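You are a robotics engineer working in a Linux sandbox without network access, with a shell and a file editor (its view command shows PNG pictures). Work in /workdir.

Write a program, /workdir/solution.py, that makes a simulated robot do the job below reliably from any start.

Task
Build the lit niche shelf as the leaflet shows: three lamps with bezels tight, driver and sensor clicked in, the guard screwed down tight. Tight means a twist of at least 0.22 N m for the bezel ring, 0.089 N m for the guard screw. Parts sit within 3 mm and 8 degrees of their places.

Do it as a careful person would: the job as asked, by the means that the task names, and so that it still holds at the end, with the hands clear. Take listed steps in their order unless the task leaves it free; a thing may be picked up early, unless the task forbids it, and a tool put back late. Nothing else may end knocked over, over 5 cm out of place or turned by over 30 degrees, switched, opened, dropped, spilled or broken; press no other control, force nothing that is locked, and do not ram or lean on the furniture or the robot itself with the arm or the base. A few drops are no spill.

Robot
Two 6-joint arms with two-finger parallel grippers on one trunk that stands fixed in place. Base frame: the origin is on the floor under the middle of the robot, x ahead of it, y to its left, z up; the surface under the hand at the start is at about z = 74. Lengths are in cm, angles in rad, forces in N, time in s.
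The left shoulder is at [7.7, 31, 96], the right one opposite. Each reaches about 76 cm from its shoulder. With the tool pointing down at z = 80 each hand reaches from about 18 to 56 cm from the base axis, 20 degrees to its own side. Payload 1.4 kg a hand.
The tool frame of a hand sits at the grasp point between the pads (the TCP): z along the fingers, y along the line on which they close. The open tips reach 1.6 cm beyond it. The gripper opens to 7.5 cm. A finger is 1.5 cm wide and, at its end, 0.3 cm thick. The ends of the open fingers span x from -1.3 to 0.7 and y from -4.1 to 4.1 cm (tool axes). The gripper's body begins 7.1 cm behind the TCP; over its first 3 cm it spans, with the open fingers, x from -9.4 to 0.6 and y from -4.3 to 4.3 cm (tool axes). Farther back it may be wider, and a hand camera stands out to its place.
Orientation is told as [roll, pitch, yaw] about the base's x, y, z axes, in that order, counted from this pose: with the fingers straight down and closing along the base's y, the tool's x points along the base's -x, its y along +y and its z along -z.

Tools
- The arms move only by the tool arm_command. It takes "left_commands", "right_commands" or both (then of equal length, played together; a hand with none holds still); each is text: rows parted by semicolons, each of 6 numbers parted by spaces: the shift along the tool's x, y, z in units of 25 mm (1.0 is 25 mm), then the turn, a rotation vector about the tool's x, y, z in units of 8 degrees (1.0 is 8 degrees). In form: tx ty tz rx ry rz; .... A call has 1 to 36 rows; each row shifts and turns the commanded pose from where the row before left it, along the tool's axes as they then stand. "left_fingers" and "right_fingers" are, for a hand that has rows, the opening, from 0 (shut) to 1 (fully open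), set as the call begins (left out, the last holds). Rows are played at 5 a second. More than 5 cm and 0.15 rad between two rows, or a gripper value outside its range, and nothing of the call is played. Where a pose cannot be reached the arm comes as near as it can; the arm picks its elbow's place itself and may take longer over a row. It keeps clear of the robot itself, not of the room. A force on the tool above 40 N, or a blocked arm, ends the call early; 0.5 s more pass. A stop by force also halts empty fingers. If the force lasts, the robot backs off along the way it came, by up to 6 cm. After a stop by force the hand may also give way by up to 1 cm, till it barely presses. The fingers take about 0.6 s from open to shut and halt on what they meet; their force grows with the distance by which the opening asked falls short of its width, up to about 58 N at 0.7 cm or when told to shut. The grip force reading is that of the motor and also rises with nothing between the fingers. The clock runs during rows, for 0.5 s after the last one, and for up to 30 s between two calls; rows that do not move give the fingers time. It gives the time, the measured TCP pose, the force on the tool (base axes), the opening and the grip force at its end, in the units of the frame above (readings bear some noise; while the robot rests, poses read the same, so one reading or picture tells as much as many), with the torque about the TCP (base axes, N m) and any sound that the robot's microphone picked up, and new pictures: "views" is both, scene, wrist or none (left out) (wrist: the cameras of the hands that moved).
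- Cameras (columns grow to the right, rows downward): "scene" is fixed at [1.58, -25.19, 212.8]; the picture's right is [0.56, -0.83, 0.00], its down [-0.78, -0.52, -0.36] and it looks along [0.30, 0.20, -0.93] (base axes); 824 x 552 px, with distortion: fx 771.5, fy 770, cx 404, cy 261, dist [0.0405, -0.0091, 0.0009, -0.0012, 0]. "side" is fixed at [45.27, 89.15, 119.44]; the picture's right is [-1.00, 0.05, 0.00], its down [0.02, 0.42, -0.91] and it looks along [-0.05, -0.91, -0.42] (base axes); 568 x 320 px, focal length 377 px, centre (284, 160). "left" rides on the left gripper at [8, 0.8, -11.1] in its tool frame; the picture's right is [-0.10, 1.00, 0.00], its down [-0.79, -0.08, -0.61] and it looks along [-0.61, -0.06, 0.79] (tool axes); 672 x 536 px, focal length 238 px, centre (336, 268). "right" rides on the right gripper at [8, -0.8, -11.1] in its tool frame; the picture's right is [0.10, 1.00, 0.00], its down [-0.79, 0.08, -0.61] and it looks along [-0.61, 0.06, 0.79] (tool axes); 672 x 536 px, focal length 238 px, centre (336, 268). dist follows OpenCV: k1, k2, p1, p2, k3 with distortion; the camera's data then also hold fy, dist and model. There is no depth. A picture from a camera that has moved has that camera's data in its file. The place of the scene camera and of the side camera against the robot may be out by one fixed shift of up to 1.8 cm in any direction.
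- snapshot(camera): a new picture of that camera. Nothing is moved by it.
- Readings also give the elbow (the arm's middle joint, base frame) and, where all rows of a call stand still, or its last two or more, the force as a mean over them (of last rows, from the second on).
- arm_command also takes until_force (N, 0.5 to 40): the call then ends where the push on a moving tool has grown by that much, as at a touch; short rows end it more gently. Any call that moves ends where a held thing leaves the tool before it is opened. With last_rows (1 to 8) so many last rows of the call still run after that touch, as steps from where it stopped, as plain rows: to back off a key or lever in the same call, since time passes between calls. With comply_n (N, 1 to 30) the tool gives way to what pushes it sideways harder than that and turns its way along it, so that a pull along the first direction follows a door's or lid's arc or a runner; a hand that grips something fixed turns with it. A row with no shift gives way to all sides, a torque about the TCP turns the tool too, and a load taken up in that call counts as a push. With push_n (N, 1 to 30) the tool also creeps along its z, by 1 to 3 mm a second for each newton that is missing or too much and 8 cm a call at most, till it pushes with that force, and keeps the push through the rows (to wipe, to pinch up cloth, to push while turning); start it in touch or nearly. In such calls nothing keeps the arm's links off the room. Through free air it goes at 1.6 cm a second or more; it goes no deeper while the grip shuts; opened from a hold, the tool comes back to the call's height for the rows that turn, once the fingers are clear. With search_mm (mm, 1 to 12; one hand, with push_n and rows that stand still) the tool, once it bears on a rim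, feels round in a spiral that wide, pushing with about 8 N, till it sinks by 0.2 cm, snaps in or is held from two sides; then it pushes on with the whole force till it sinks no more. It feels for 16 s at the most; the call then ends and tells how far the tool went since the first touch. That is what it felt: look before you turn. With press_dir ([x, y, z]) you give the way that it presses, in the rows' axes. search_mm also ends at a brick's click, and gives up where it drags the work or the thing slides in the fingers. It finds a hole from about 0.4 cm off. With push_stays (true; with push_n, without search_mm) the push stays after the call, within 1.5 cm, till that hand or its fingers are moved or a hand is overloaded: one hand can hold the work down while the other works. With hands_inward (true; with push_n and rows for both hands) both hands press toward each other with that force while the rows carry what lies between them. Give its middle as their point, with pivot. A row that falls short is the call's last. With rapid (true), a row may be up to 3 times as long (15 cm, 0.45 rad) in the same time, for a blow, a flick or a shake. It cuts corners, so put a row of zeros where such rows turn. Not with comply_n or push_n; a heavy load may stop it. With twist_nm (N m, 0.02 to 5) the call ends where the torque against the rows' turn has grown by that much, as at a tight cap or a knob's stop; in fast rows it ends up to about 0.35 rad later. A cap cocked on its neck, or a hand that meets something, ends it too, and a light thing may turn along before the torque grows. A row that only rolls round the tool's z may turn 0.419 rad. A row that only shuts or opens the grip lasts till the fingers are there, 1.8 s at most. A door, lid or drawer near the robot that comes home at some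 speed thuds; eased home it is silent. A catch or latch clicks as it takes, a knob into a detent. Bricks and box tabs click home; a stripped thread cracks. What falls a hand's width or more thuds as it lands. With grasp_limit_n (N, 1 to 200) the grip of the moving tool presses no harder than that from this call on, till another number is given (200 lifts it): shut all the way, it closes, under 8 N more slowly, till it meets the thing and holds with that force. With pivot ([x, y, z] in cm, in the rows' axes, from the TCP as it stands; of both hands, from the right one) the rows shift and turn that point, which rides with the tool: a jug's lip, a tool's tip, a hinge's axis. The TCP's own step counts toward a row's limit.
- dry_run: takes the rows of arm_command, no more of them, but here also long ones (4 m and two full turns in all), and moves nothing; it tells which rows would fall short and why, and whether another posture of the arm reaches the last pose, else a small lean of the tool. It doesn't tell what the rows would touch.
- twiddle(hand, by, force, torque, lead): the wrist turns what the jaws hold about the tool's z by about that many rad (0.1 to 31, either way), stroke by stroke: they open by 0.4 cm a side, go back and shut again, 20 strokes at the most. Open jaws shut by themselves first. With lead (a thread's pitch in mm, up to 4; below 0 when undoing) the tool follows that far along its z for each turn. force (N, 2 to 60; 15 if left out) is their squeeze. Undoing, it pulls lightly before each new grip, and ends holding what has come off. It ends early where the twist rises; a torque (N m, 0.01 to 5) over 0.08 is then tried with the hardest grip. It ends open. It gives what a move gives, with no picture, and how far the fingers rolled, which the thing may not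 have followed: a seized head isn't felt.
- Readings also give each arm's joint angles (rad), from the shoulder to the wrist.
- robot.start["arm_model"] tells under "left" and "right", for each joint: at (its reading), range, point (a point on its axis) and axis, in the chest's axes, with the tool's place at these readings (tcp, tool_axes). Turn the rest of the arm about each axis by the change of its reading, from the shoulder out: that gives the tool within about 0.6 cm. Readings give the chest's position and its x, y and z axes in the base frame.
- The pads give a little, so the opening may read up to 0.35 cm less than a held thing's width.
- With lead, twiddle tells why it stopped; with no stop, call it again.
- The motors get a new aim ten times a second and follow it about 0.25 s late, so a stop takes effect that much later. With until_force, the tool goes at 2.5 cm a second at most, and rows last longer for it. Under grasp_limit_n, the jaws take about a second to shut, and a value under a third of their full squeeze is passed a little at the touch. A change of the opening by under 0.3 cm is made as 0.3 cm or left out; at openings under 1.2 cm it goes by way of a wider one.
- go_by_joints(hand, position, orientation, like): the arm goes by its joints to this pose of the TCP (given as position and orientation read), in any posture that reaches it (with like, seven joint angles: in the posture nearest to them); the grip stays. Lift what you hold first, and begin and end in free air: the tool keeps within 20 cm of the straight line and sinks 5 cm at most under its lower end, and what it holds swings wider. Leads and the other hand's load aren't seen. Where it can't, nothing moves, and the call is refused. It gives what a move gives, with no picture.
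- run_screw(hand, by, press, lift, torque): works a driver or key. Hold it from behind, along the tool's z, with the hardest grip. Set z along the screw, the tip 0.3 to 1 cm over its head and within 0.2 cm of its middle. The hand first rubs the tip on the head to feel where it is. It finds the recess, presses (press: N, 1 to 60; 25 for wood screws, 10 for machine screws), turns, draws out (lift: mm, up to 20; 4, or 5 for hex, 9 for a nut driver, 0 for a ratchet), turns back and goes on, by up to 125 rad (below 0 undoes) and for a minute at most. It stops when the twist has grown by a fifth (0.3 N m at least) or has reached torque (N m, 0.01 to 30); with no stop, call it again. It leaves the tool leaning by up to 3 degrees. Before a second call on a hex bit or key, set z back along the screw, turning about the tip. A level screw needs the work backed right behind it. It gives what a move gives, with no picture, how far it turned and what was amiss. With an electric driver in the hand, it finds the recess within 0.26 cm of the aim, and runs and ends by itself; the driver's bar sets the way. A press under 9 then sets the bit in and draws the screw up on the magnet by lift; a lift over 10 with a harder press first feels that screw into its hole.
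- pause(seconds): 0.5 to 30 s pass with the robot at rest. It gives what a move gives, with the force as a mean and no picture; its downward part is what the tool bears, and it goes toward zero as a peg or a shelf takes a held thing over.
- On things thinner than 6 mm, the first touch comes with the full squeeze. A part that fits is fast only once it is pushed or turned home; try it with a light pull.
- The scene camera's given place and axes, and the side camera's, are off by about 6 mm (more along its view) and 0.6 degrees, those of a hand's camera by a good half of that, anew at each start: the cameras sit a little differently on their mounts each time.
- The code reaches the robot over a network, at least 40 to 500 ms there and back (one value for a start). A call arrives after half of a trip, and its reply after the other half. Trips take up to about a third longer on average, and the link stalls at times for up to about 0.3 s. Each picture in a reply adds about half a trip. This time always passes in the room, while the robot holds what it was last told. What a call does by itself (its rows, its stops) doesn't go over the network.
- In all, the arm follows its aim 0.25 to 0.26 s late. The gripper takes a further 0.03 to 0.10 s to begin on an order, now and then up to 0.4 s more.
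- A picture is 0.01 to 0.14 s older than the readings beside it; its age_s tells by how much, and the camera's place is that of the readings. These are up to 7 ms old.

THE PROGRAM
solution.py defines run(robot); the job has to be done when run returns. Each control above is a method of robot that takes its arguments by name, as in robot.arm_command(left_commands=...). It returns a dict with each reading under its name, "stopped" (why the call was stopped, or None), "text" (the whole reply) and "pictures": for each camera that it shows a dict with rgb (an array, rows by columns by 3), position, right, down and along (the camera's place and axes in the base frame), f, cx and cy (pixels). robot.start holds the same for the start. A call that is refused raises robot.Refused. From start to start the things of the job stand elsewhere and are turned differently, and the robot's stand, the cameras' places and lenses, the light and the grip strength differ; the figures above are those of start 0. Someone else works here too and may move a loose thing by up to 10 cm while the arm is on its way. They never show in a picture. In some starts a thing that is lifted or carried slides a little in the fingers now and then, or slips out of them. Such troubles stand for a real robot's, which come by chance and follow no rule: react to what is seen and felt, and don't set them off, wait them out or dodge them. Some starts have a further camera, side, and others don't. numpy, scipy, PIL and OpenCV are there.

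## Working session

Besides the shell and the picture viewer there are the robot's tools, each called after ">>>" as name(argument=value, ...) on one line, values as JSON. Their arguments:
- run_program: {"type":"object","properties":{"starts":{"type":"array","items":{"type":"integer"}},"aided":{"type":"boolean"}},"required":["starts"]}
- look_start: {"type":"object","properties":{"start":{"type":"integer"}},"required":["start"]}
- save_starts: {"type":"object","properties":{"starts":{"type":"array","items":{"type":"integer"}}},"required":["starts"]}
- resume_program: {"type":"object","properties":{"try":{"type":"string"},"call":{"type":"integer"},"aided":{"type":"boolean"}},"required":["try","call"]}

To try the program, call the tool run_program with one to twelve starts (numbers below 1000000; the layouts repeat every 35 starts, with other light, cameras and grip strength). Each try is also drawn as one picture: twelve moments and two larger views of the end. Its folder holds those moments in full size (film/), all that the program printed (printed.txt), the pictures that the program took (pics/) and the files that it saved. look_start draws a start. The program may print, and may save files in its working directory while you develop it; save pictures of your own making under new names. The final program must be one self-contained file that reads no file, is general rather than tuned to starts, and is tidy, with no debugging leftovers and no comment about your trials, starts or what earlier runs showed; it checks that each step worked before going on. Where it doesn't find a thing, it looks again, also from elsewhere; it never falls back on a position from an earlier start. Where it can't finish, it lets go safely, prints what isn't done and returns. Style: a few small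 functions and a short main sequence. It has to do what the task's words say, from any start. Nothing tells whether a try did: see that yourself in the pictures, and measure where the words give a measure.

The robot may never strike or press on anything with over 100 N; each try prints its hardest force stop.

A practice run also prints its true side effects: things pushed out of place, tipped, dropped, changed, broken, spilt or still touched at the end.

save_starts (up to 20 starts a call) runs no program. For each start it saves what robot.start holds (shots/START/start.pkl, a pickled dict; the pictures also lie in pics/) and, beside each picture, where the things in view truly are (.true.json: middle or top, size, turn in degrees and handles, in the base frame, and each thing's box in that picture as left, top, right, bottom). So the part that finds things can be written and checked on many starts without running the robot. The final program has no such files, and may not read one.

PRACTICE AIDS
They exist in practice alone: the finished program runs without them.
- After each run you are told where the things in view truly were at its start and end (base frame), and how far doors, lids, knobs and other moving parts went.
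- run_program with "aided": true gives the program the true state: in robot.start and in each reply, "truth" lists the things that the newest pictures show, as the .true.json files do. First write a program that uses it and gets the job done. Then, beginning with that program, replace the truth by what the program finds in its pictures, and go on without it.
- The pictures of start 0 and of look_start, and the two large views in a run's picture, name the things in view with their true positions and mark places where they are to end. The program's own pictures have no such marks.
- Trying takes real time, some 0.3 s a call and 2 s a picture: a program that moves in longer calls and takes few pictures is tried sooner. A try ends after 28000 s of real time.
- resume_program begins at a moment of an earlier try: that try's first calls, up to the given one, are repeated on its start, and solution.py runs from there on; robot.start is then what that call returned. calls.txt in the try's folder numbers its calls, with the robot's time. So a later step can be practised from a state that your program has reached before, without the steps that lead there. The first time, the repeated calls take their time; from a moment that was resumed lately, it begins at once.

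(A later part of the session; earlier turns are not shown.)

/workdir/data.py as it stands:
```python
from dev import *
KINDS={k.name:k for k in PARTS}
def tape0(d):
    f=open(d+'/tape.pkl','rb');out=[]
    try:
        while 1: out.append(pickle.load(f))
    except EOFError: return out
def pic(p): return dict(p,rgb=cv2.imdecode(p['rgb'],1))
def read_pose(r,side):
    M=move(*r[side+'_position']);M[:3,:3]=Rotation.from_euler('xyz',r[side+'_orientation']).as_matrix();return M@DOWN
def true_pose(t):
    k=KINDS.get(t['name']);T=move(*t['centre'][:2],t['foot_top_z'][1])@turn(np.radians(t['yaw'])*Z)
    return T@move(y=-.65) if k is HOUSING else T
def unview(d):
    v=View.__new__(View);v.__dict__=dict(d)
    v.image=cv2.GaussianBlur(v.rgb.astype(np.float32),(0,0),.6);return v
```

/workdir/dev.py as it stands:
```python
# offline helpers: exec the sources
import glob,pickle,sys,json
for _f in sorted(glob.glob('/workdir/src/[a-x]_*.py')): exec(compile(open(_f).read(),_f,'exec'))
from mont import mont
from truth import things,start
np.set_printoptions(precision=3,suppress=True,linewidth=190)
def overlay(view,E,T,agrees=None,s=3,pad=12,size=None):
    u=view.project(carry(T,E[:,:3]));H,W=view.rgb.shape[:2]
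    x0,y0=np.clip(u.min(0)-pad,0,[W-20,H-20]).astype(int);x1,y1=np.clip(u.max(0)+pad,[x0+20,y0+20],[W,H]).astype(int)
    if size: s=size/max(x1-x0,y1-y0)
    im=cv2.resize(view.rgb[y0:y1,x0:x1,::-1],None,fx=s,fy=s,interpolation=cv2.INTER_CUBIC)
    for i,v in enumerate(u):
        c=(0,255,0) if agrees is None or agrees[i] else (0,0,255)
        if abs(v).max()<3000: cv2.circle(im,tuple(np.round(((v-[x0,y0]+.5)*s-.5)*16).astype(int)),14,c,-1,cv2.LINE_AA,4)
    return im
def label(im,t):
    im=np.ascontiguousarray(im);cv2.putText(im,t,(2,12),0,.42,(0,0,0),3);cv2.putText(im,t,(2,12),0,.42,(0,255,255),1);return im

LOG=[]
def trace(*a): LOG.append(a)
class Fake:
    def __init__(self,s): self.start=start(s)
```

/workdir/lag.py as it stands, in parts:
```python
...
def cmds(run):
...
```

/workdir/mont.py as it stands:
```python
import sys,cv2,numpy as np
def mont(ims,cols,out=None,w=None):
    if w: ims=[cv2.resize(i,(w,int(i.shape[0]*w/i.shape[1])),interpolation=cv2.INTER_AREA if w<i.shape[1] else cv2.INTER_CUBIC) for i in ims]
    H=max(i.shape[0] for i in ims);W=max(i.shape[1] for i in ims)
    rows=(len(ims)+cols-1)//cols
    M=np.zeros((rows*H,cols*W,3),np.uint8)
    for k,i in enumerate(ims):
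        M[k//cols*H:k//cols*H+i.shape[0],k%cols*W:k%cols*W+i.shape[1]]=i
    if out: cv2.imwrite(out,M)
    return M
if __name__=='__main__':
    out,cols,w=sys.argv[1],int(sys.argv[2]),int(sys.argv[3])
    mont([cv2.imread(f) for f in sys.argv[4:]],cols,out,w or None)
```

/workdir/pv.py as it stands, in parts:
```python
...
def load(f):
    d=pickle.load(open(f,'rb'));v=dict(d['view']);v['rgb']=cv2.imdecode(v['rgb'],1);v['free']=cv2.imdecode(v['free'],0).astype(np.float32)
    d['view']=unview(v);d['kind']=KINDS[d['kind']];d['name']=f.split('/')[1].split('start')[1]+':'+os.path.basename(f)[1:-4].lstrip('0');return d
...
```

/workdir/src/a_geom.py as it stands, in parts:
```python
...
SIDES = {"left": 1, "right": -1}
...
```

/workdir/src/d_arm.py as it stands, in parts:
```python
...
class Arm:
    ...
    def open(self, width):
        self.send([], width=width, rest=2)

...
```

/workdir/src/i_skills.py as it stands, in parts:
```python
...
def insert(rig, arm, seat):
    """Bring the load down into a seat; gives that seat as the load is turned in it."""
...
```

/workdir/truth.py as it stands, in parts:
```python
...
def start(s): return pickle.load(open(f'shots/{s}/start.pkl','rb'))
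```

>>> run_program(starts=[0,5,20], aided=true)

```text
start 0: the program ran to its end; ended at 355 s after 168 calls; force stops 0; side effects: none; picture: runs/034_start0/film.png
truly, at the start (base frame, cm): niche shelf middle [49.8, -0.9, 75.4], turned -8.0 degrees; lamp housing middle [37.5, 40.0, 76.2], turned -90.0 degrees; light module middle [47.8, 38.8, 76.2], turned 115.0 degrees; diffuser middle [61.2, 41.1, 75.3], turned -63.0 degrees; lamp housing middle [37.5, 31.0, 76.2], turned -90.0 degrees; light module middle [48.3, 15.4, 75.2], turned 24.0 degrees; diffuser middle [59.3, 31.1, 75.5], turned 105.0 degrees; lamp housing middle [37.5, 22.0, 76.2], turned -90.0 degrees; light module middle [47.2, 22.0, 76.2], turned -90.0 degrees; diffuser middle [60.9, 17.5, 75.1], turned -72.0 degrees; driver guard middle [51.6, -27.6, 75.5], turned -93.0 degrees; bezel ring middle [37.7, -22.4, 76.0], turned 82.0 degrees; bezel ring middle [36.3, -30.0, 76.0], turned -93.0 degrees; bezel ring middle [32.5, -43.3, 75.7], turned -165.0 degrees; plug-in driver middle [44.6, -25.2, 76.6], turned -93.0 degrees; touch sensor middle [50.3, -47.8, 75.1], turned 146.0 degrees
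truly, at the end (base frame, cm): niche shelf middle [49.8, -0.9, 75.4], turned -8.0 degrees; lamp housing middle [37.5, 40.0, 76.2], turned -90.0 degrees; light module middle [47.8, 38.8, 76.2], turned 115.0 degrees; diffuser middle [61.2, 41.1, 75.3], turned -63.0 degrees; lamp housing middle [37.5, 31.0, 76.2], turned -90.0 degrees; light module middle [48.3, 15.4, 75.2], turned 24.0 degrees; diffuser middle [59.3, 31.1, 75.5], turned 105.0 degrees; lamp housing middle [37.5, 22.0, 76.2], turned -90.0 degrees; light module middle [47.2, 22.0, 76.2], turned -90.0 degrees; diffuser middle [60.9, 17.5, 75.1], turned -72.0 degrees; driver guard middle [51.6, -27.6, 75.5], turned -93.0 degrees; bezel ring middle [37.7, -22.4, 76.0], turned 82.0 degrees; bezel ring middle [36.3, -30.0, 76.0], turned -93.0 degrees; bezel ring middle [32.5, -43.3, 75.7], turned -165.0 degrees; plug-in driver middle [44.6, -25.2, 76.6], turned -93.0 degrees; touch sensor middle [50.3, -47.8, 75.1], turned 146.0 degrees

start 5: the program ran to its end; ended at 338 s after 168 calls; force stops 0; side effects: none; picture: runs/034_start5/film.png
truly, at the start (base frame, cm): niche shelf middle [58.1, -3.7, 75.4], turned -171.0 degrees; lamp housing middle [40.8, 39.7, 76.2], turned -86.0 degrees; light module middle [55.2, 43.3, 76.1], turned 122.0 degrees; diffuser middle [75.5, 28.8, 74.6], turned -18.0 degrees; lamp housing middle [41.4, 30.7, 76.2], turned -86.0 degrees; light module middle [51.2, 31.4, 76.2], turned -86.0 degrees; diffuser middle [59.1, 32.0, 75.5], turned -86.0 degrees; lamp housing middle [42.1, 21.8, 76.2], turned -86.0 degrees; light module middle [51.8, 22.5, 76.2], turned -86.0 degrees; diffuser middle [66.2, 17.4, 74.6], turned -51.0 degrees; driver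 guard middle [56.3, -27.7, 75.5], turned -90.0 degrees; bezel ring middle [41.1, -22.0, 76.0], turned -90.0 degrees; bezel ring middle [41.2, -31.0, 76.0], turned -90.0 degrees; bezel ring middle [36.5, -44.0, 75.7], turned 21.0 degrees; plug-in driver middle [49.1, -25.7, 76.6], turned -90.0 degrees; touch sensor middle [47.8, -42.1, 76.0], turned 51.0 degrees
truly, at the end (base frame, cm): niche shelf middle [58.1, -3.7, 75.4], turned -171.0 degrees; lamp housing middle [40.8, 39.7, 76.2], turned -86.0 degrees; light module middle [55.2, 43.3, 76.1], turned 122.0 degrees; diffuser middle [75.5, 28.8, 74.6], turned -18.0 degrees; lamp housing middle [41.4, 30.7, 76.2], turned -86.0 degrees; light module middle [51.2, 31.4, 76.2], turned -86.0 degrees; diffuser middle [59.1, 32.0, 75.5], turned -86.0 degrees; lamp housing middle [42.1, 21.8, 76.2], turned -86.0 degrees; light module middle [51.8, 22.5, 76.2], turned -86.0 degrees; diffuser middle [66.2, 17.4, 74.6], turned -51.0 degrees; driver guard middle [56.3, -27.7, 75.5], turned -90.0 degrees; bezel ring middle [41.1, -22.0, 76.0], turned -90.0 degrees; bezel ring middle [41.2, -31.0, 76.0], turned -90.0 degrees; bezel ring middle [36.5, -44.0, 75.7], turned 21.0 degrees; plug-in driver middle [49.1, -25.7, 76.6], turned -90.0 degrees; touch sensor middle [47.8, -42.1, 76.0], turned 51.0 degrees

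start 20: the program ran to its end; ended at 90 s after 45 calls; force stops 1, the hardest at 40 N; side effects: none; picture: runs/034_start20/film.png
truly, at the start (base frame, cm): niche shelf middle [48.5, 9.6, 75.4], turned 0.0 degrees; lamp housing middle [30.9, 52.6, 76.0], turned -45.0 degrees; light module middle [46.1, 55.5, 75.2], turned 136.0 degrees; diffuser middle [59.7, 51.2, 75.5], turned -170.0 degrees; lamp housing middle [37.5, 41.0, 76.2], turned -90.0 degrees; light module middle [46.7, 37.6, 76.1], turned -7.0 degrees; diffuser middle [55.2, 41.0, 75.5], turned -90.0 degrees; lamp housing middle [37.5, 32.0, 76.2], turned -90.0 degrees; light module middle [50.8, 25.0, 75.2], turned 125.0 degrees; diffuser middle [71.8, 35.6, 74.6], turned -143.0 degrees; driver guard middle [52.1, -22.9, 75.5], turned 86.0 degrees; bezel ring middle [36.2, -5.0, 75.1], turned -163.0 degrees; bezel ring middle [36.0, -21.0, 76.0], turned -90.0 degrees; bezel ring middle [33.2, -32.5, 75.9], turned 15.0 degrees; plug-in driver middle [44.0, -15.8, 76.6], turned -90.0 degrees; touch sensor middle [57.1, -38.0, 75.1], turned -102.0 degrees
truly, at the end (base frame, cm): niche shelf middle [48.5, 9.6, 75.4], turned 0.0 degrees; lamp housing middle [30.9, 52.6, 76.0], turned -45.0 degrees; light module middle [46.1, 55.5, 75.2], turned 136.0 degrees; diffuser middle [59.7, 51.2, 75.5], turned -170.0 degrees; lamp housing middle [37.5, 41.0, 76.2], turned -90.0 degrees; light module middle [46.7, 37.6, 76.1], turned -7.0 degrees; diffuser middle [55.2, 41.0, 75.5], turned -90.0 degrees; lamp housing middle [37.5, 32.0, 76.2], turned -90.0 degrees; light module middle [50.8, 25.0, 75.2], turned 125.0 degrees; diffuser middle [71.8, 35.6, 74.6], turned -143.0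 degrees; driver guard middle [52.1, -22.9, 75.5], turned 86.0 degrees; bezel ring middle [36.2, -5.0, 75.1], turned -163.0 degrees; bezel ring middle [36.0, -21.0, 76.0], turned -90.0 degrees; bezel ring middle [33.2, -32.5, 75.9], turned 15.0 degrees; plug-in driver middle [44.0, -15.8, 76.6], turned -90.0 degrees; touch sensor middle [57.1, -38.0, 75.1], turned -102.0 degrees
EXC
```

```bash
cd /workdir && cat runs/034_start20/out.txt | cut -c1-250 | tail -12; python3 lag.py 034_start20 40 46; cat > t36.py <<'EOF'
from data import *
np.set_printoptions(precision=1,suppress=True,linewidth=200,formatter={'float':lambda v:f'{v:5.1f}'})
for f in sorted(glob.glob(f'runs/{sys.argv[1]}*/k*log.pkl')):
    L=pickle.load(open(f,'rb'));print(f)
    for i in range(0,len(L),4):
        g=L[i:i+4];A=lambda k:np.array([x[k] for x in g])
        if i%20==0: print(' q',g[0][7],'s',g[0][2])
        print(f'  {g[0][0]:9s}','e',A(3).mean(0)*10,'sd',A(3).std(0,ddof=1)*10,'lag',A(4).mean(0)[:5]*1000,'sd',A(4).std(0,ddof=1)[:5]*1000,'| e2-e',(A(5)-A(3)).mean(0)*10,'sd',A(5).std(0,ddof=1)*10)
EOF
python3 t36.py 034
```

```text
    try: _run(Tape(robot))
         ~~~~^^^^^^^^^^^^^
  File "solution.py", line 1671, in run
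    arm.send(path,rest=1);e1=(arm.pose-G)[:3,3];l1=arm.aim-arm.q
    ~~~~~~~~^^^^^^^^^^^^^
  File "solution.py", line 626, in send
    self.run_rows(rows + [np.zeros(6)] * rest, width, **options)
    ~~~~~~~~~~~~~^^^^^^^^^^^^^^^^^^^^^^^^^^^^^^^^^^^^^^^^^^^^^^^
  File "solution.py", line 639, in run_rows
    raise Stopped(f"the {self.side} arm was stopped: {self.reply['stopped']}")
<run_path>.Stopped: the left arm was stopped: stopped in row 3 (left hand): the force on the tool passed its limit at 40 N (the readings are from after the stop); the commanded pose is now the measured one

40 l 11 q [   51    55   160   100   157    21] lag [    0     2    -3     1    -2    -2] last move [   -6   -10   -12    10     8    -6] mm [   -0     1     0] 78.5
41 l 4 q [   51    55   162    97   157    22] lag [   -2     9    -4     1    -3    -3] last move [    0     8    13   -21    -0     0] mm [   -0    -0     2] 80.0
42 l 11 q [   51    55   160   100   157    22] lag [   -1    -3     6    -6    -2    -4] last move [   -6   -10   -12    10     8    -6] mm [    0    -0     1] 82.8
43 l 4 q [   51    56   161    98   157    22] lag [   -0     1    11   -11    -2    -3] last move [    0     8    13   -21    -0     0] mm [    1    -0     3] 84.3
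44 l 18 q [   84   111    55   119   147  -146] lag [   -0    55   -74   294    -7    -4] last move [   60   120  -224   101   -20  -315] mm [   42   -44    17] 88.6
45 l 5 q [   83   118    54   108   147  -147] lag [    2   -15   -47   396   -10     0] last move [    0   -38   115   -56     0     0] mm [   58   -60    -6] 89.7
runs/034_start0/k001_log.pkl
 q [  0.5   0.5   1.6   1.0   1.6   0.2] s [  1.0   1.0   1.0  -1.0  -1.0   1.0]
  plain     e [  0.2   0.7   2.0] sd [  1.3   0.7   1.2] lag [  1.7   8.6  -4.4   2.0   2.4] sd [  1.3   2.0   7.6   4.0   0.6] | e2-e [  0.2  -0.2   0.1] sd [  0.5   0.3   0.8]
  long      e [  0.5  -0.1   2.4] sd [  0.5   0.9   0.6] lag [  0.9   9.3  -3.1   2.7   1.8] sd [  1.2   0.7   3.3   3.5   0.4] | e2-e [  0.3  -0.1   0.1] sd [  0.9   0.8   0.5]
  joint     e [  0.9   1.0   1.6] sd [  1.7   0.6   1.0] lag [  1.9   4.6   0.1  -0.7  -4.1] sd [  3.6   4.0   5.1   1.6   1.3] | e2-e [  0.2  -0.2   0.9] sd [  1.0   1.0   0.8]
  jointslow e [  0.7   0.7   1.9] sd [  0.6   0.5   0.4] lag [  0.9   4.7   1.1  -2.3  -3.7] sd [  1.8   2.4   3.5   2.5   0.3] | e2-e [ -0.2   0.1   0.4] sd [  0.2   0.7   0.8]
  ease      e [ -0.5  -0.1  -0.3] sd [  1.1   0.4   0.6] lag [ -2.1  -0.5  -0.7  -0.5  -0.8] sd [  1.9   4.8   5.1   2.1   2.4] | e2-e [  0.1  -0.0   2.6] sd [  0.6   0.5   0.5]
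 q [  0.8   1.1   0.6   1.4   1.5  -1.5] s [  1.0  -1.0   1.0  -1.0   1.0   1.0]
  plain     e [ -0.0   0.7  -1.3] sd [  1.9   0.4   4.1] lag [  1.2   2.0  -9.2   5.3   1.3] sd [  2.7   9.6   9.0   4.9   2.0] | e2-e [ -0.5   0.4  -0.6] sd [  0.8   1.5   1.3]
  long      e [  4.4  -4.0  -0.1] sd [  3.6   4.0   1.4] lag [  0.5   1.0  -2.7  26.6   0.8] sd [  0.7  10.3  22.9  12.6   1.0] | e2-e [ -4.0   4.3  -0.4] sd [  1.0   1.0   0.7]
  joint     e [  2.3  -2.2  -3.2] sd [  2.6   2.5   2.0] lag [  1.3  -5.5  -1.9  17.1   1.7] sd [  1.5   9.0  18.2   7.3   4.3] | e2-e [ -3.3   3.7  -0.4] sd [  0.5   0.7   0.7]
  jointslow e [  4.3  -2.8   0.4] sd [  3.2   2.1   0.8] lag [  4.0   2.1  -2.5  21.4   3.4] sd [  1.1   4.8   7.9  16.8   4.5] | e2-e [ -4.1   4.7  -3.1] sd [  1.0   0.5   1.1]
  ease      e [  4.7  -4.3  -1.4] sd [  4.0   4.8   1.9] lag [  1.1   2.8 -11.3  34.7   1.7] sd [  1.0  17.9  30.9  14.6   1.8] | e2-e [ -4.7   5.3  -0.0] sd [  1.0   1.9   1.5]
 q [  0.7   1.1   0.7   1.4   1.6  -0.0] s [  1.0  -1.0   1.0  -1.0  -1.0   1.0]
  plain     e [ -1.0  -1.3  -2.0] sd [  0.7   1.2   0.9] lag [ -0.9   5.2 -19.3   8.7  -2.7] sd [  1.2   7.6  17.6   9.9   0.0] | e2-e [ -0.2  -0.2  -0.4] sd [  0.8   0.8   0.4]
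  long      e [ -1.3  -0.1  -1.7] sd [  0.4   0.8   1.8] lag [ -1.2  -1.5  -4.8   0.5  -1.2] sd [  0.5   7.8  17.4  11.0   1.0] | e2-e [ -0.1  -0.2  -0.0] sd [  0.2   0.8   1.3]
  joint     e [ -0.6  -2.3  -2.7] sd [  1.0   1.2   1.0] lag [  2.0   2.4 -17.0   6.6  -4.8] sd [  1.4  13.0  26.9  15.4   1.5] | e2-e [ -0.0   0.2   1.0] sd [  0.8   0.4   1.1]
  jointslow e [  0.5  -2.2  -1.4] sd [  0.6   0.3   0.8] lag [  2.6   2.5 -11.2   4.9  -3.7] sd [  1.1   6.1  12.9   8.4   2.2] | e2-e [ -0.5  -0.5  -0.7] sd [  1.0   0.6   0.5]
  ease      e [  0.2  -0.1   0.8] sd [  0.6   0.8   1.5] lag [ -0.5   1.9  -0.4   0.2  -1.8] sd [  1.2   8.4  19.8  11.2   2.2] | e2-e [ -1.0  -0.8  -1.6] sd [  0.5   0.9   1.5]
 q [  0.8   1.1   0.7   1.1   1.6  -0.0] s [  1.0  -1.0   1.0  -1.0   1.0   1.0]
  plain     e [  0.1  -1.7  -0.5] sd [  1.4   0.3   2.6] lag [  0.8   7.3 -16.1   7.5   0.2] sd [  1.7   5.4  11.5   5.5   1.3] | e2-e [ -0.6  -0.5  -1.2] sd [  0.7   0.8   1.6]
  long      e [ -1.4  -0.3  -1.0] sd [  1.4   1.7   1.6] lag [ -1.1   2.9  -9.1   2.4  -0.7] sd [  2.6   3.6   8.3   4.9   1.8] | e2-e [  0.3   0.1  -0.0] sd [  1.6   1.1   1.6]
  joint     e [ -0.4  -1.5  -2.8] sd [  0.6   0.8   0.2] lag [  1.0  -4.0  -2.9  -1.3   2.5] sd [  2.7   4.6   9.1   3.5   4.0] | e2-e [  0.6   0.2   1.1] sd [  0.8   0.4   0.3]
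  jointslow e [  0.2  -1.1  -1.1] sd [  0.4   0.4   1.9] lag [  4.1  -4.3   4.4  -5.0   5.4] sd [  1.6   3.3   6.1   4.3   2.8] | e2-e [ -0.5  -1.2  -2.6] sd [  0.3   0.6   1.4]
  ease      e [ -0.1  -0.3   0.1] sd [  0.4   0.9   2.8] lag [  0.0   0.1   0.3  -1.4  -0.4] sd [  1.2   5.7   9.3   6.7   2.7] | e2-e [ -0.4  -0.6  -1.6] sd [  0.7   1.2   2.8]
runs/034_start5/k001_log.pkl
 q [  0.5   0.5   1.6   1.0   1.6   0.2] s [  1.0   1.0   1.0  -1.0  -1.0   1.0]
  plain     e [  0.4  -0.7   2.2] sd [  0.5   0.6   1.2] lag [ -0.9   4.2   3.3  -3.2  -0.5] sd [  1.5   2.7   2.9   1.7   1.1] | e2-e [ -0.1   0.1  -0.1] sd [  0.6   0.3   0.8]
  long      e [  0.6  -0.1   2.6] sd [  0.2   0.9   0.5] lag [  0.9   6.3   2.1  -2.9  -1.0] sd [  1.4   1.9   3.3   2.1   0.0] | e2-e [ -0.1  -0.0  -0.5] sd [  0.3   0.5   0.4]
  joint     e [  1.2   1.3   1.7] sd [  1.1   1.2   1.4] lag [  4.1   4.1   1.5  -1.8  -2.7] sd [  1.8   1.7   4.2   2.9   1.2] | e2-e [  0.4  -0.4   0.8] sd [  0.9   0.7   0.8]
  jointslow e [ -0.1   0.7   1.8] sd [  0.4   0.4   0.5] lag [  0.9   7.6  -3.6   0.3  -1.6] sd [  1.8   2.2   3.5   2.7   1.7] | e2-e [  0.5  -0.2   0.6] sd [  0.3   0.3   0.2]
  ease      e [ -0.7   0.8  -0.1] sd [  0.9   0.9   0.5] lag [  0.5  -0.4  -0.7  -2.9  -0.0] sd [  1.4   1.4   4.6   1.1   1.4] | e2-e [  0.7  -0.5   3.2] sd [  0.2   0.6   0.5]
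 q [  0.8   1.2   0.5   1.4   1.5  -1.5] s [  1.0  -1.0   1.0  -1.0   1.0   1.0]
  plain     e [  6.3  -6.4  -0.9] sd [  5.2   4.8   3.0] lag [ -0.4  -1.4  -1.4  39.8  -1.2] sd [  1.6   8.9  21.3  14.2   0.7] | e2-e [ -5.7   6.3  -1.2] sd [  2.0   1.8   1.6]
  long      e [  9.9 -10.0  -2.5] sd [  3.1   3.3   2.2] lag [  0.7  -2.2  -6.8  64.7   0.2] sd [  1.1  12.1  20.6  18.0   0.8] | e2-e [ -5.1   5.5   0.5] sd [  3.8   4.2   2.1]
  joint     e [  8.3  -8.2  -0.8] sd [  3.8   4.3   3.6] lag [  1.6  -4.4   4.5  47.0   1.1] sd [  1.8   8.2   9.2  21.4   4.4] | e2-e [ -8.4   9.4  -3.9] sd [  0.8   0.7   1.0]
  jointslow e [ 10.6  -9.0  -2.2] sd [  5.1   5.5   1.5] lag [  3.4  -4.6  -1.2  60.7   0.4] sd [  1.4  16.0  35.1  21.3   6.5] | e2-e [ -6.2   6.6  -0.3] sd [  2.1   2.7   3.7]
  ease      e [ 16.3 -15.8  -2.6] sd [  8.1   8.8   1.5] lag [  3.0 -14.1  13.7  89.3   0.7] sd [  3.0  16.2  33.2  31.1   1.3] | e2-e [ -9.8  10.9  -1.6] sd [  4.0   4.5   0.6]
 q [  0.7   1.1   0.6   1.4   1.6  -0.0] s [  1.0  -1.0   1.0  -1.0  -1.0   1.0]
  plain     e [  0.0  -0.2  -1.6] sd [  0.6   1.8   2.4] lag [  0.0  -6.0   4.8  -2.2   1.1] sd [  1.5   8.0  10.6   4.3   0.3] | e2-e [ -0.3  -0.3  -0.3] sd [  0.8   1.2   1.3]
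  long      e [ -0.8  -0.2  -1.1] sd [  0.8   0.6   0.7] lag [ -0.5  -0.9  -3.2   0.1  -0.7] sd [  1.5   9.4  20.4  11.3   0.0] | e2-e [  0.1  -0.1  -0.2] sd [  0.5   0.6   1.3]
  joint     e [  0.2  -1.8  -1.6] sd [  1.0   0.6   1.4] lag [  1.2  -1.5  -4.6   1.1  -4.7] sd [  1.7   8.2  20.0  11.2   0.8] | e2-e [ -0.1  -0.1   0.6] sd [  0.7   0.5   1.0]
  jointslow e [  1.1  -2.5  -1.8] sd [  0.1   0.7   0.9] lag [  2.9  -1.5  -5.2   2.4  -5.2] sd [  0.9   4.8   5.3   2.8   1.9] | e2-e [ -0.2   0.1   1.2] sd [  0.9   0.6   1.9]
  ease      e [  0.6   0.1   0.3] sd [  1.0   1.3   2.3] lag [  0.7  -5.3  11.5  -5.8   0.6] sd [  0.8  10.5  26.8  13.9   2.2] | e2-e [ -1.0  -0.9  -1.7] sd [  0.4   0.3   1.0]
 q [  0.8   1.1   0.7   1.1   1.6  -0.0] s [  1.0  -1.0   1.0  -1.0   1.0   1.0]
  plain     e [  0.5  -1.1  -0.7] sd [  1.2   1.5   2.1] lag [  1.9  -0.9  -1.0  -0.5   0.4] sd [  1.4   8.5  16.4   7.1   1.4] | e2-e [ -0.2  -0.1  -0.6] sd [  1.0   0.4   2.4]
  long      e [ -1.1  -0.3  -2.2] sd [  1.2   1.2   0.9] lag [ -0.5  -3.7  -1.0  -1.6  -0.5] sd [  1.5   5.6   7.5   3.6   1.1] | e2-e [  0.4   0.2   0.8] sd [  0.9   1.2   1.4]
  joint     e [  0.1  -1.5  -2.6] sd [  1.1   0.7   1.2] lag [  4.6  -5.9   1.8  -3.3   7.4] sd [  1.5   1.9   2.6   2.7   3.3] | e2-e [  0.7   0.3   1.4] sd [  0.7   0.4   1.3]
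  jointslow e [  1.0  -1.2  -1.4] sd [  0.6   0.3   1.9] lag [  4.2  -7.8   9.7  -6.5   5.7] sd [  1.9   7.4  17.6  11.9   3.1] | e2-e [ -0.4  -0.5  -1.0] sd [  0.4   0.2   1.1]
  ease      e [  1.2  -0.0   0.7] sd [  1.2   0.4   3.1] lag [  0.7  -4.8  11.8  -5.6   0.7] sd [  1.0   6.6  20.2  12.5   3.2] | e2-e [ -0.7  -0.9  -1.2] sd [  1.0   1.1   3.9]
```

```bash
cd /workdir && ls runs/034_start20/film/ && python3 mont.py v/a.png 2 620 $(ls runs/034_start20/film/* | tail -2)
```

```text
00_0s.png
01_7s.png
02_20s.png
03_26s.png
04_31s.png
05_44s.png
06_52s.png
07_65s.png
08_71s.png
09_78s.png
10_90s.png
11_90s.png
```

View /workdir/v/a.png

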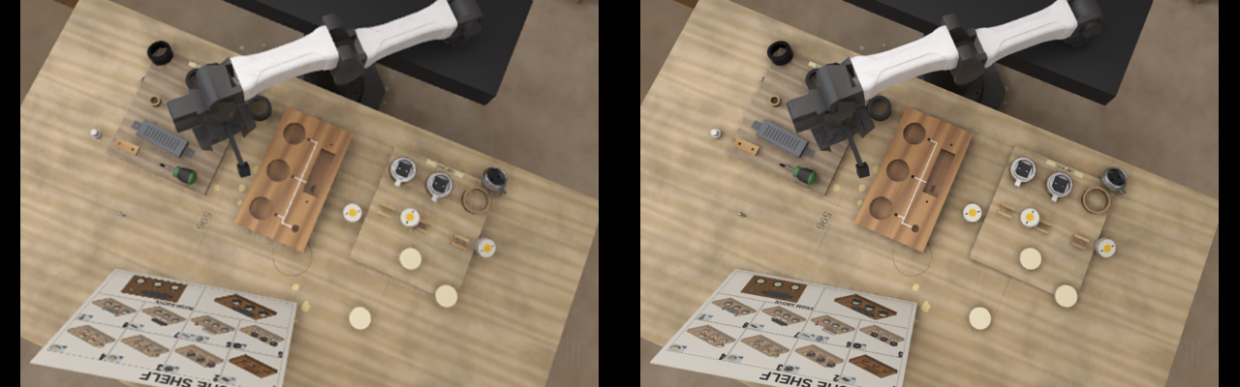

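```bash
cd /workdir && python3 - <<'EOF'
from lag import *
np.set_printoptions(precision=3,suppress=True,linewidth=200)
for i,s,P,q,r,a in cmds('034_start20'):
    if i>=44: print(i,'\n',P,'\n',r['text'])
for i,s,P,q,r,a in cmds('034_start5'):
    if 44<=i<=50 or 78<=i<=80: print(i,P[-1],q,r['left_contact_force'],r['left_ft_torque'],[l for l in r['text'].split('\n') if not l.startswith(('left_','right_','chest','time'))])
EOF
```

```text
44 
 [[ 0.514  0.559  1.619  0.968  1.565  0.214]
 [ 0.513  0.558  1.608  0.979  1.567  0.217]
 [ 0.533  0.595  1.539  1.01   1.56   0.112]
 [ 0.553  0.632  1.47   1.041  1.554  0.007]
 [ 0.574  0.669  1.401  1.072  1.547 -0.098]
 [ 0.594  0.707  1.331  1.103  1.541 -0.203]
 [ 0.614  0.744  1.262  1.134  1.534 -0.308]
 [ 0.634  0.782  1.193  1.165  1.527 -0.413]
 [ 0.654  0.819  1.123  1.196  1.521 -0.518]
 [ 0.674  0.857  1.054  1.227  1.514 -0.624]
 [ 0.694  0.894  0.984  1.258  1.507 -0.729]
 [ 0.714  0.932  0.914  1.289  1.501 -0.834]
 [ 0.734  0.97   0.843  1.321  1.494 -0.939]
 [ 0.754  1.008  0.772  1.353  1.488 -1.044]
 [ 0.775  1.047  0.701  1.385  1.481 -1.149]
 [ 0.795  1.086  0.629  1.417  1.474 -1.254]
 [ 0.815  1.126  0.554  1.451  1.468 -1.359]
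 [ 0.835  1.167  0.477  1.486  1.461 -1.465]
 [ 0.835  1.167  0.477  1.486  1.461 -1.465]] 
 time_s: 88.6
left_position: [46.25, -10.52, 87.88]
left_orientation: [0.276, -0.129, -2.328]
left_contact_force: [-11.4, 11.9, -5.3]
left_ft_torque: [-1.09, -1.0, 0.02]
left_width: 7.49
left_grasp_force: 0.1
left_joint angles: [0.834, 1.114, 0.0, 0.546, 1.196, 1.468, -1.461]
left_elbow: [23.32, 11.01, 107.59]
right_position: [22.11, -50.11, 92.04]
right_orientation: [-0.011, 0.003, -0.801]
right_contact_force: [-0.8, -0.1, 0.8]
right_ft_torque: [-0.01, 0.02, -0.01]
right_width: 7.49
right_grasp_force: 0.0
right_joint angles: [-0.876, 0.141, 0.0, 1.913, 1.089, 1.581, -0.075]
right_elbow: [9.7, -34.41, 122.09]
left joints allow a turn about the tool's z of: [0.524, 0.0]
chest position: [0.0, -0.0, 96.0]
chest axes: [[1.0, 0.0, 0.0], [0.0, 1.0, 0.0], [0.0, 0.0, 1.0]]
45 
 [[ 0.835  1.167  0.477  1.486  1.461 -1.465]
 [ 0.834  1.199  0.378  1.531  1.461 -1.465]
 [ 0.834  1.199  0.378  1.531  1.461 -1.465]
 [ 0.834  1.176  0.445  1.509  1.461 -1.465]
 [ 0.834  1.161  0.493  1.475  1.461 -1.465]
 [ 0.834  1.161  0.493  1.475  1.461 -1.465]] 
 time_s: 89.7
left_position: [47.93, -12.05, 85.47]
left_orientation: [0.337, -0.129, -2.337]
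left_contact_force: [-5.4, 5.6, -2.9]
left_ft_torque: [0.01, -0.09, 0.03]
left_width: 7.49
left_grasp_force: 0.1
left_joint angles: [0.833, 1.18, 0.0, 0.531, 1.084, 1.471, -1.466]
left_elbow: [23.8, 10.5, 106.1]
right_position: [22.1, -50.13, 92.04]
right_orientation: [-0.012, 0.001, -0.801]
right_contact_force: [0.0, 0.1, 0.4]
right_ft_torque: [-0.02, -0.01, 0.0]
right_width: 7.49
right_grasp_force: 0.1
right_joint angles: [-0.876, 0.141, 0.0, 1.913, 1.089, 1.583, -0.075]
right_elbow: [9.7, -34.41, 122.09]
left joints allow a turn about the tool's z of: [0.524, 0.0]
chest position: [-0.01, -0.0, 96.0]
chest axes: [[1.0, 0.0, 0.0001], [0.0, 1.0, 0.0], [-0.0001, 0.0, 1.0]]
stops so far: 1, the hardest at 40 N
stopped in row 3 (left hand): the force on the tool passed its limit at 40 N (the readings are from after the stop); the commanded pose is now the measured one
44 [ 0.835  1.167  0.477  1.486  1.461 -1.465] [ 0.834  1.138  0.538  1.437  1.463 -1.461] [0.2, -1.3, 0.1] [-0.03, -0.03, 0.04] ["left joints allow a turn about the tool's z of: [0.524, 0.0]"]
45 [ 0.834  1.161  0.493  1.475  1.461 -1.465] [ 0.834  1.17   0.466  1.415  1.462 -1.464] [-4.5, 5.0, -0.7] [-0.31, -0.33, 0.04] ["left joints allow a turn about the tool's z of: [0.524, 0.0]"]
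46 [ 0.834  1.15   0.54   1.44   1.461 -1.465] [ 0.834  1.164  0.521  1.433  1.463 -1.464] [-6.2, 5.7, -0.6] [-0.09, -0.09, -0.01] ["left joints allow a turn about the tool's z of: [0.524, 0.0]"]
47 [ 0.837  1.15   0.513  1.467  1.461 -1.463] [ 0.836  1.158  0.515  1.432  1.463 -1.463] [1.9, -2.6, -0.9] [-0.12, -0.12, 0.0] ["left joints allow a turn about the tool's z of: [0.524, 0.0]"]
48 [ 0.837  1.14   0.557  1.433  1.461 -1.463] [ 0.836  1.143  0.566  1.431  1.462 -1.463] [1.9, -3.0, -0.5] [0.02, 0.03, -0.02] ["left joints allow a turn about the tool's z of: [0.524, -0.175]"]
49 [ 0.833  1.155  0.508  1.467  1.461 -1.466] [ 0.836  1.145  0.532  1.439  1.463 -1.462] [-1.9, 3.0, -1.0] [-0.07, -0.05, -0.03] ["left joints allow a turn about the tool's z of: [0.524, 0.0]"]
50 [ 0.833  1.145  0.552  1.433  1.461 -1.466] [ 0.835  1.144  0.554  1.432  1.463 -1.464] [2.6, -2.8, 0.3] [0.02, 0.02, 0.0] ["left joints allow a turn about the tool's z of: [0.524, -0.175]"]
78 [ 0.832  1.174  0.49   1.466  1.461 -1.467] [ 0.829  1.201  0.457  1.423  1.459 -1.467] [1.2, -1.6, -0.6] [-0.19, -0.19, 0.0] ["left joints allow a turn about the tool's z of: [0.524, 0.0]"]
79 [ 0.835  1.175  0.458  1.497  1.461 -1.464] [ 0.828  1.204  0.417  1.403  1.462 -1.468] [4.1, -5.2, -2.1] [-0.46, -0.4, 0.01] ["left joints allow a turn about the tool's z of: [0.524, 0.0]"]
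80 [ 0.835  1.16   0.511  1.459  1.461 -1.464] [ 0.831  1.179  0.488  1.426  1.461 -1.466] [2.8, -2.0, -1.0] [-0.17, -0.18, 0.01] ["left joints allow a turn about the tool's z of: [0.524, 0.0]"]
```

```bash
cd /workdir && python3 - <<'EOF'
from lag import *
np.set_printoptions(precision=2,suppress=True,linewidth=200)
for d in sorted(glob.glob('runs/03[0-4]*')):
    n=d.split('/')[1]
    try: C=cmds(n)
    except Exception as e: print(n,e);continue
    for side in SIDES:
        R=[(i,P[-1],q) for i,s,P,q,r,a in C if s==side]
        i,p,q=max(R,key=lambda x:x[2][3]);j,p2,q2=max(R,key=lambda x:x[1][3]-x[2][3])
        if q[3]>1.3 or p2[3]-q2[3]>.05: print(n,side,'max q4',i,q,p[3].round(2),'| max lag',j,q2,p2[1:4])
EOF
```

```text
030_start13 right max q4 16 [0.68 1.08 0.71 1.33 1.6  0.69] 1.33 | max lag 39 [0.26 1.31 0.55 0.73 1.54 0.03] [1.34 0.51 0.75]
030_start24 left max q4 8 [0.3  1.17 0.53 1.32 1.63 0.7 ] 1.32 | max lag 57 [-0.51  1.23  0.5   1.14  1.52  0.03] [1.25 0.47 1.16]
030_start3 right max q4 16 [0.66 1.12 0.63 1.35 1.63 0.61] 1.34 | max lag 35 [ 0.15  0.37  1.96  0.86  1.55 -0.06] [0.38 1.95 0.87]
030_start31 left max q4 6 [ 0.5   1.19  0.48  1.31  1.42 -0.65] 1.32 | max lag 53 [-0.1   1.22  0.52  1.16  1.55  0.01] [1.25 0.47 1.18]
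030_start8 left max q4 6 [ 0.68  1.15  0.57  1.31  1.48 -0.68] 1.3 | max lag 49 [ 0.13  1.27  0.48  0.94  1.57 -0.03] [1.29 0.45 0.95]
031_start20 [Errno 2] No such file or directory: 'runs/031_start20/tape.pkl'Traceback (most recent call last):
  File "<stdin>", line 9, in <module>
ValueError: max() iterable argument is empty
```

```bash
cd /workdir && python3 - <<'EOF'
from lag import *
np.set_printoptions(precision=2,suppress=True,linewidth=200)
for d in sorted(glob.glob('runs/03[34]*')+glob.glob('runs/030_start20')):
    n=d.split('/')[1];C=cmds(n)
    for side in SIDES:
        R=[(i,P[-1],q) for i,s,P,q,r,a in C if s==side]
        i,p,q=max(R,key=lambda x:x[2][3]);j,p2,q2=max(R,key=lambda x:x[1][3]-x[2][3])
        print(n,side,'max q4',i,q,p[3].round(2),'| max lag',j,q2,p2[1:4])
print(start(20)['arm_model']['left'])
EOF
python3 - <<'EOF'
import cv2
a=cv2.imread('/workdir/runs/034_start20/film/11_90s.png');print(a.shape);h,w=a.shape[:2]
b=cv2.imread('/workdir/start0/pics/000_side.png');print(b.shape)
c=cv2.resize(a[int(.05*h):int(.55*h),int(.22*w):int(.62*w)],None,fx=2.2,fy=2.2,interpolation=cv2.INTER_CUBIC);c=(255*(c/255)**.6).astype('uint8')
import sys;sys.path.insert(0,'/workdir');from mont import mont
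mont([c,(255*(b/255)**.6).astype('uint8')],2,'/workdir/v/a.png')
EOF
```

```text
030_start20 left max q4 4 [0.47 1.04 0.77 1.25 1.57 0.  ] 1.27 | max lag 41 [-0.05  1.19  0.54  0.66  1.59  0.01] [1.26 0.5  0.71]
030_start20 right max q4 12 [ 0.78  1.22  0.41  1.22  1.57 -0.  ] 1.17 | max lag 16 [0.77 1.17 0.53 1.17 1.79 0.62] [1.19 0.48 1.2 ]
033_start0 left max q4 5 [ 0.61  1.19  0.48  1.23  1.56 -0.  ] 1.24 | max lag 64 [0.16 0.49 1.99 0.63 1.54 0.66] [0.48 1.99 0.65]
033_start0 right max q4 15 [ 0.59  1.15  0.55  1.26  1.42 -0.69] 1.26 | max lag 24 [0.58 1.23 0.62 1.11 1.69 0.71] [1.24 0.59 1.13]
033_start16 left max q4 42 [-0.89  0.15  1.9   1.09  1.56 -0.03] 1.09 | max lag 29 [ 0.8   0.75  1.63  0.77  1.53 -0.69] [0.7  1.62 0.8 ]
033_start16 right max q4 13 [ 0.9   0.94  0.96  1.24  1.56 -0.  ] 1.24 | max lag 50 [-0.89  0.13  1.93  1.06  1.6  -0.05] [0.13 1.93 1.06]
033_start20 left max q4 5 [ 0.47  1.06  0.74  1.25  1.57 -0.  ] 1.29 | max lag 4 [ 0.47  1.06  0.74  1.24  1.57 -0.  ] [1.06 0.75 1.29]
033_start20 right max q4 48 [0.81 1.33 0.44 1.4  1.93 0.7 ] 1.53 | max lag 48 [0.81 1.33 0.44 1.4  1.93 0.7 ] [1.36 0.3  1.53]
033_start5 left max q4 110 [0.73 1.11 0.61 1.38 1.47 1.69] 1.36 | max lag 5 [0.57 1.22 0.47 0.94 1.56 0.  ] [1.24 0.44 0.96]
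033_start5 right max q4 43 [0.77 0.93 0.98 1.21 1.6  0.05] 1.21 | max lag 12 [ 0.46  1.18  0.51  1.09  1.57 -0.  ] [1.2  0.48 1.11]
034_start0 left max q4 73 [ 0.83  1.16  0.49  1.48  1.45 -1.47] 1.48 | max lag 83 [ 0.83  1.17  0.46  1.46  1.46 -1.46] [1.19 0.42 1.51]
034_start0 right max q4 118 [ 0.68  1.14  0.56  1.45  1.57 -0.02] 1.45 | max lag 108 [ 0.67  1.1   0.65  1.4   1.57 -0.02] [1.11 0.61 1.42]
034_start20 left max q4 44 [ 0.84  1.11  0.55  1.19  1.47 -1.46] 1.49 | max lag 45 [ 0.83  1.18  0.54  1.08  1.47 -1.47] [1.16 0.49 1.48]
034_start20 right max q4 2 [-0.88  0.14  1.92  1.09  1.58 -0.08] 1.09 | max lag 2 [-0.88  0.14  1.92  1.09  1.58 -0.08] [0.14 1.91 1.09]
034_start5 left max q4 52 [ 0.83  1.15  0.54  1.44  1.46 -1.46] 1.44 | max lag 83 [ 0.83  1.2   0.42  1.4   1.46 -1.47] [1.19 0.42 1.51]
034_start5 right max q4 90 [ 0.68  1.14  0.56  1.45  1.56 -0.02] 1.45 | max lag 108 [ 0.68  1.1   0.64  1.41  1.57 -0.03] [1.11 0.61 1.42]
{'at': [-0.70389, 0.06702, 0.0, 1.72299, 1.34303, 1.57952, -0.7093], 'range': [[-2.58309, 3.01942], [-1.53589, 2.05949], [0.0, 0.0], [0.03491, 3.05433], [-1.53589, 1.53589], [0.03491, 3.10669], [-2.05949, 2.05949]], 'point': [[6.0, 30.0, -4.09], [7.53, 31.29, 0.0], [7.53, 31.29, 0.0], [8.87, 32.44, 26.34], [28.1, 48.76, 26.87], [31.16, 51.36, 19.51], [28.15, 48.84, 15.94]], 'axis': [[0.0, 0.0, -1.0], [-0.6472, 0.7623, 0.0], [0.0, 0.0, 0.0], [-0.6472, 0.7623, 0.0], [-0.6472, 0.7623, 0.0], [0.7623, 0.6472, 0.0086], [-0.0008, -0.0122, 0.9999]], 'slides': [False, False, False, False, False, False, False], 'tcp': [23.76, 49.03, 2.84], 'tool_axes': [[-1.0, 0.0054, -0.0008], [0.0054, 0.9999, 0.0122], [0.0008, 0.0122, -0.9999]]}
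(400, 640, 3)
(320, 568, 3)
```

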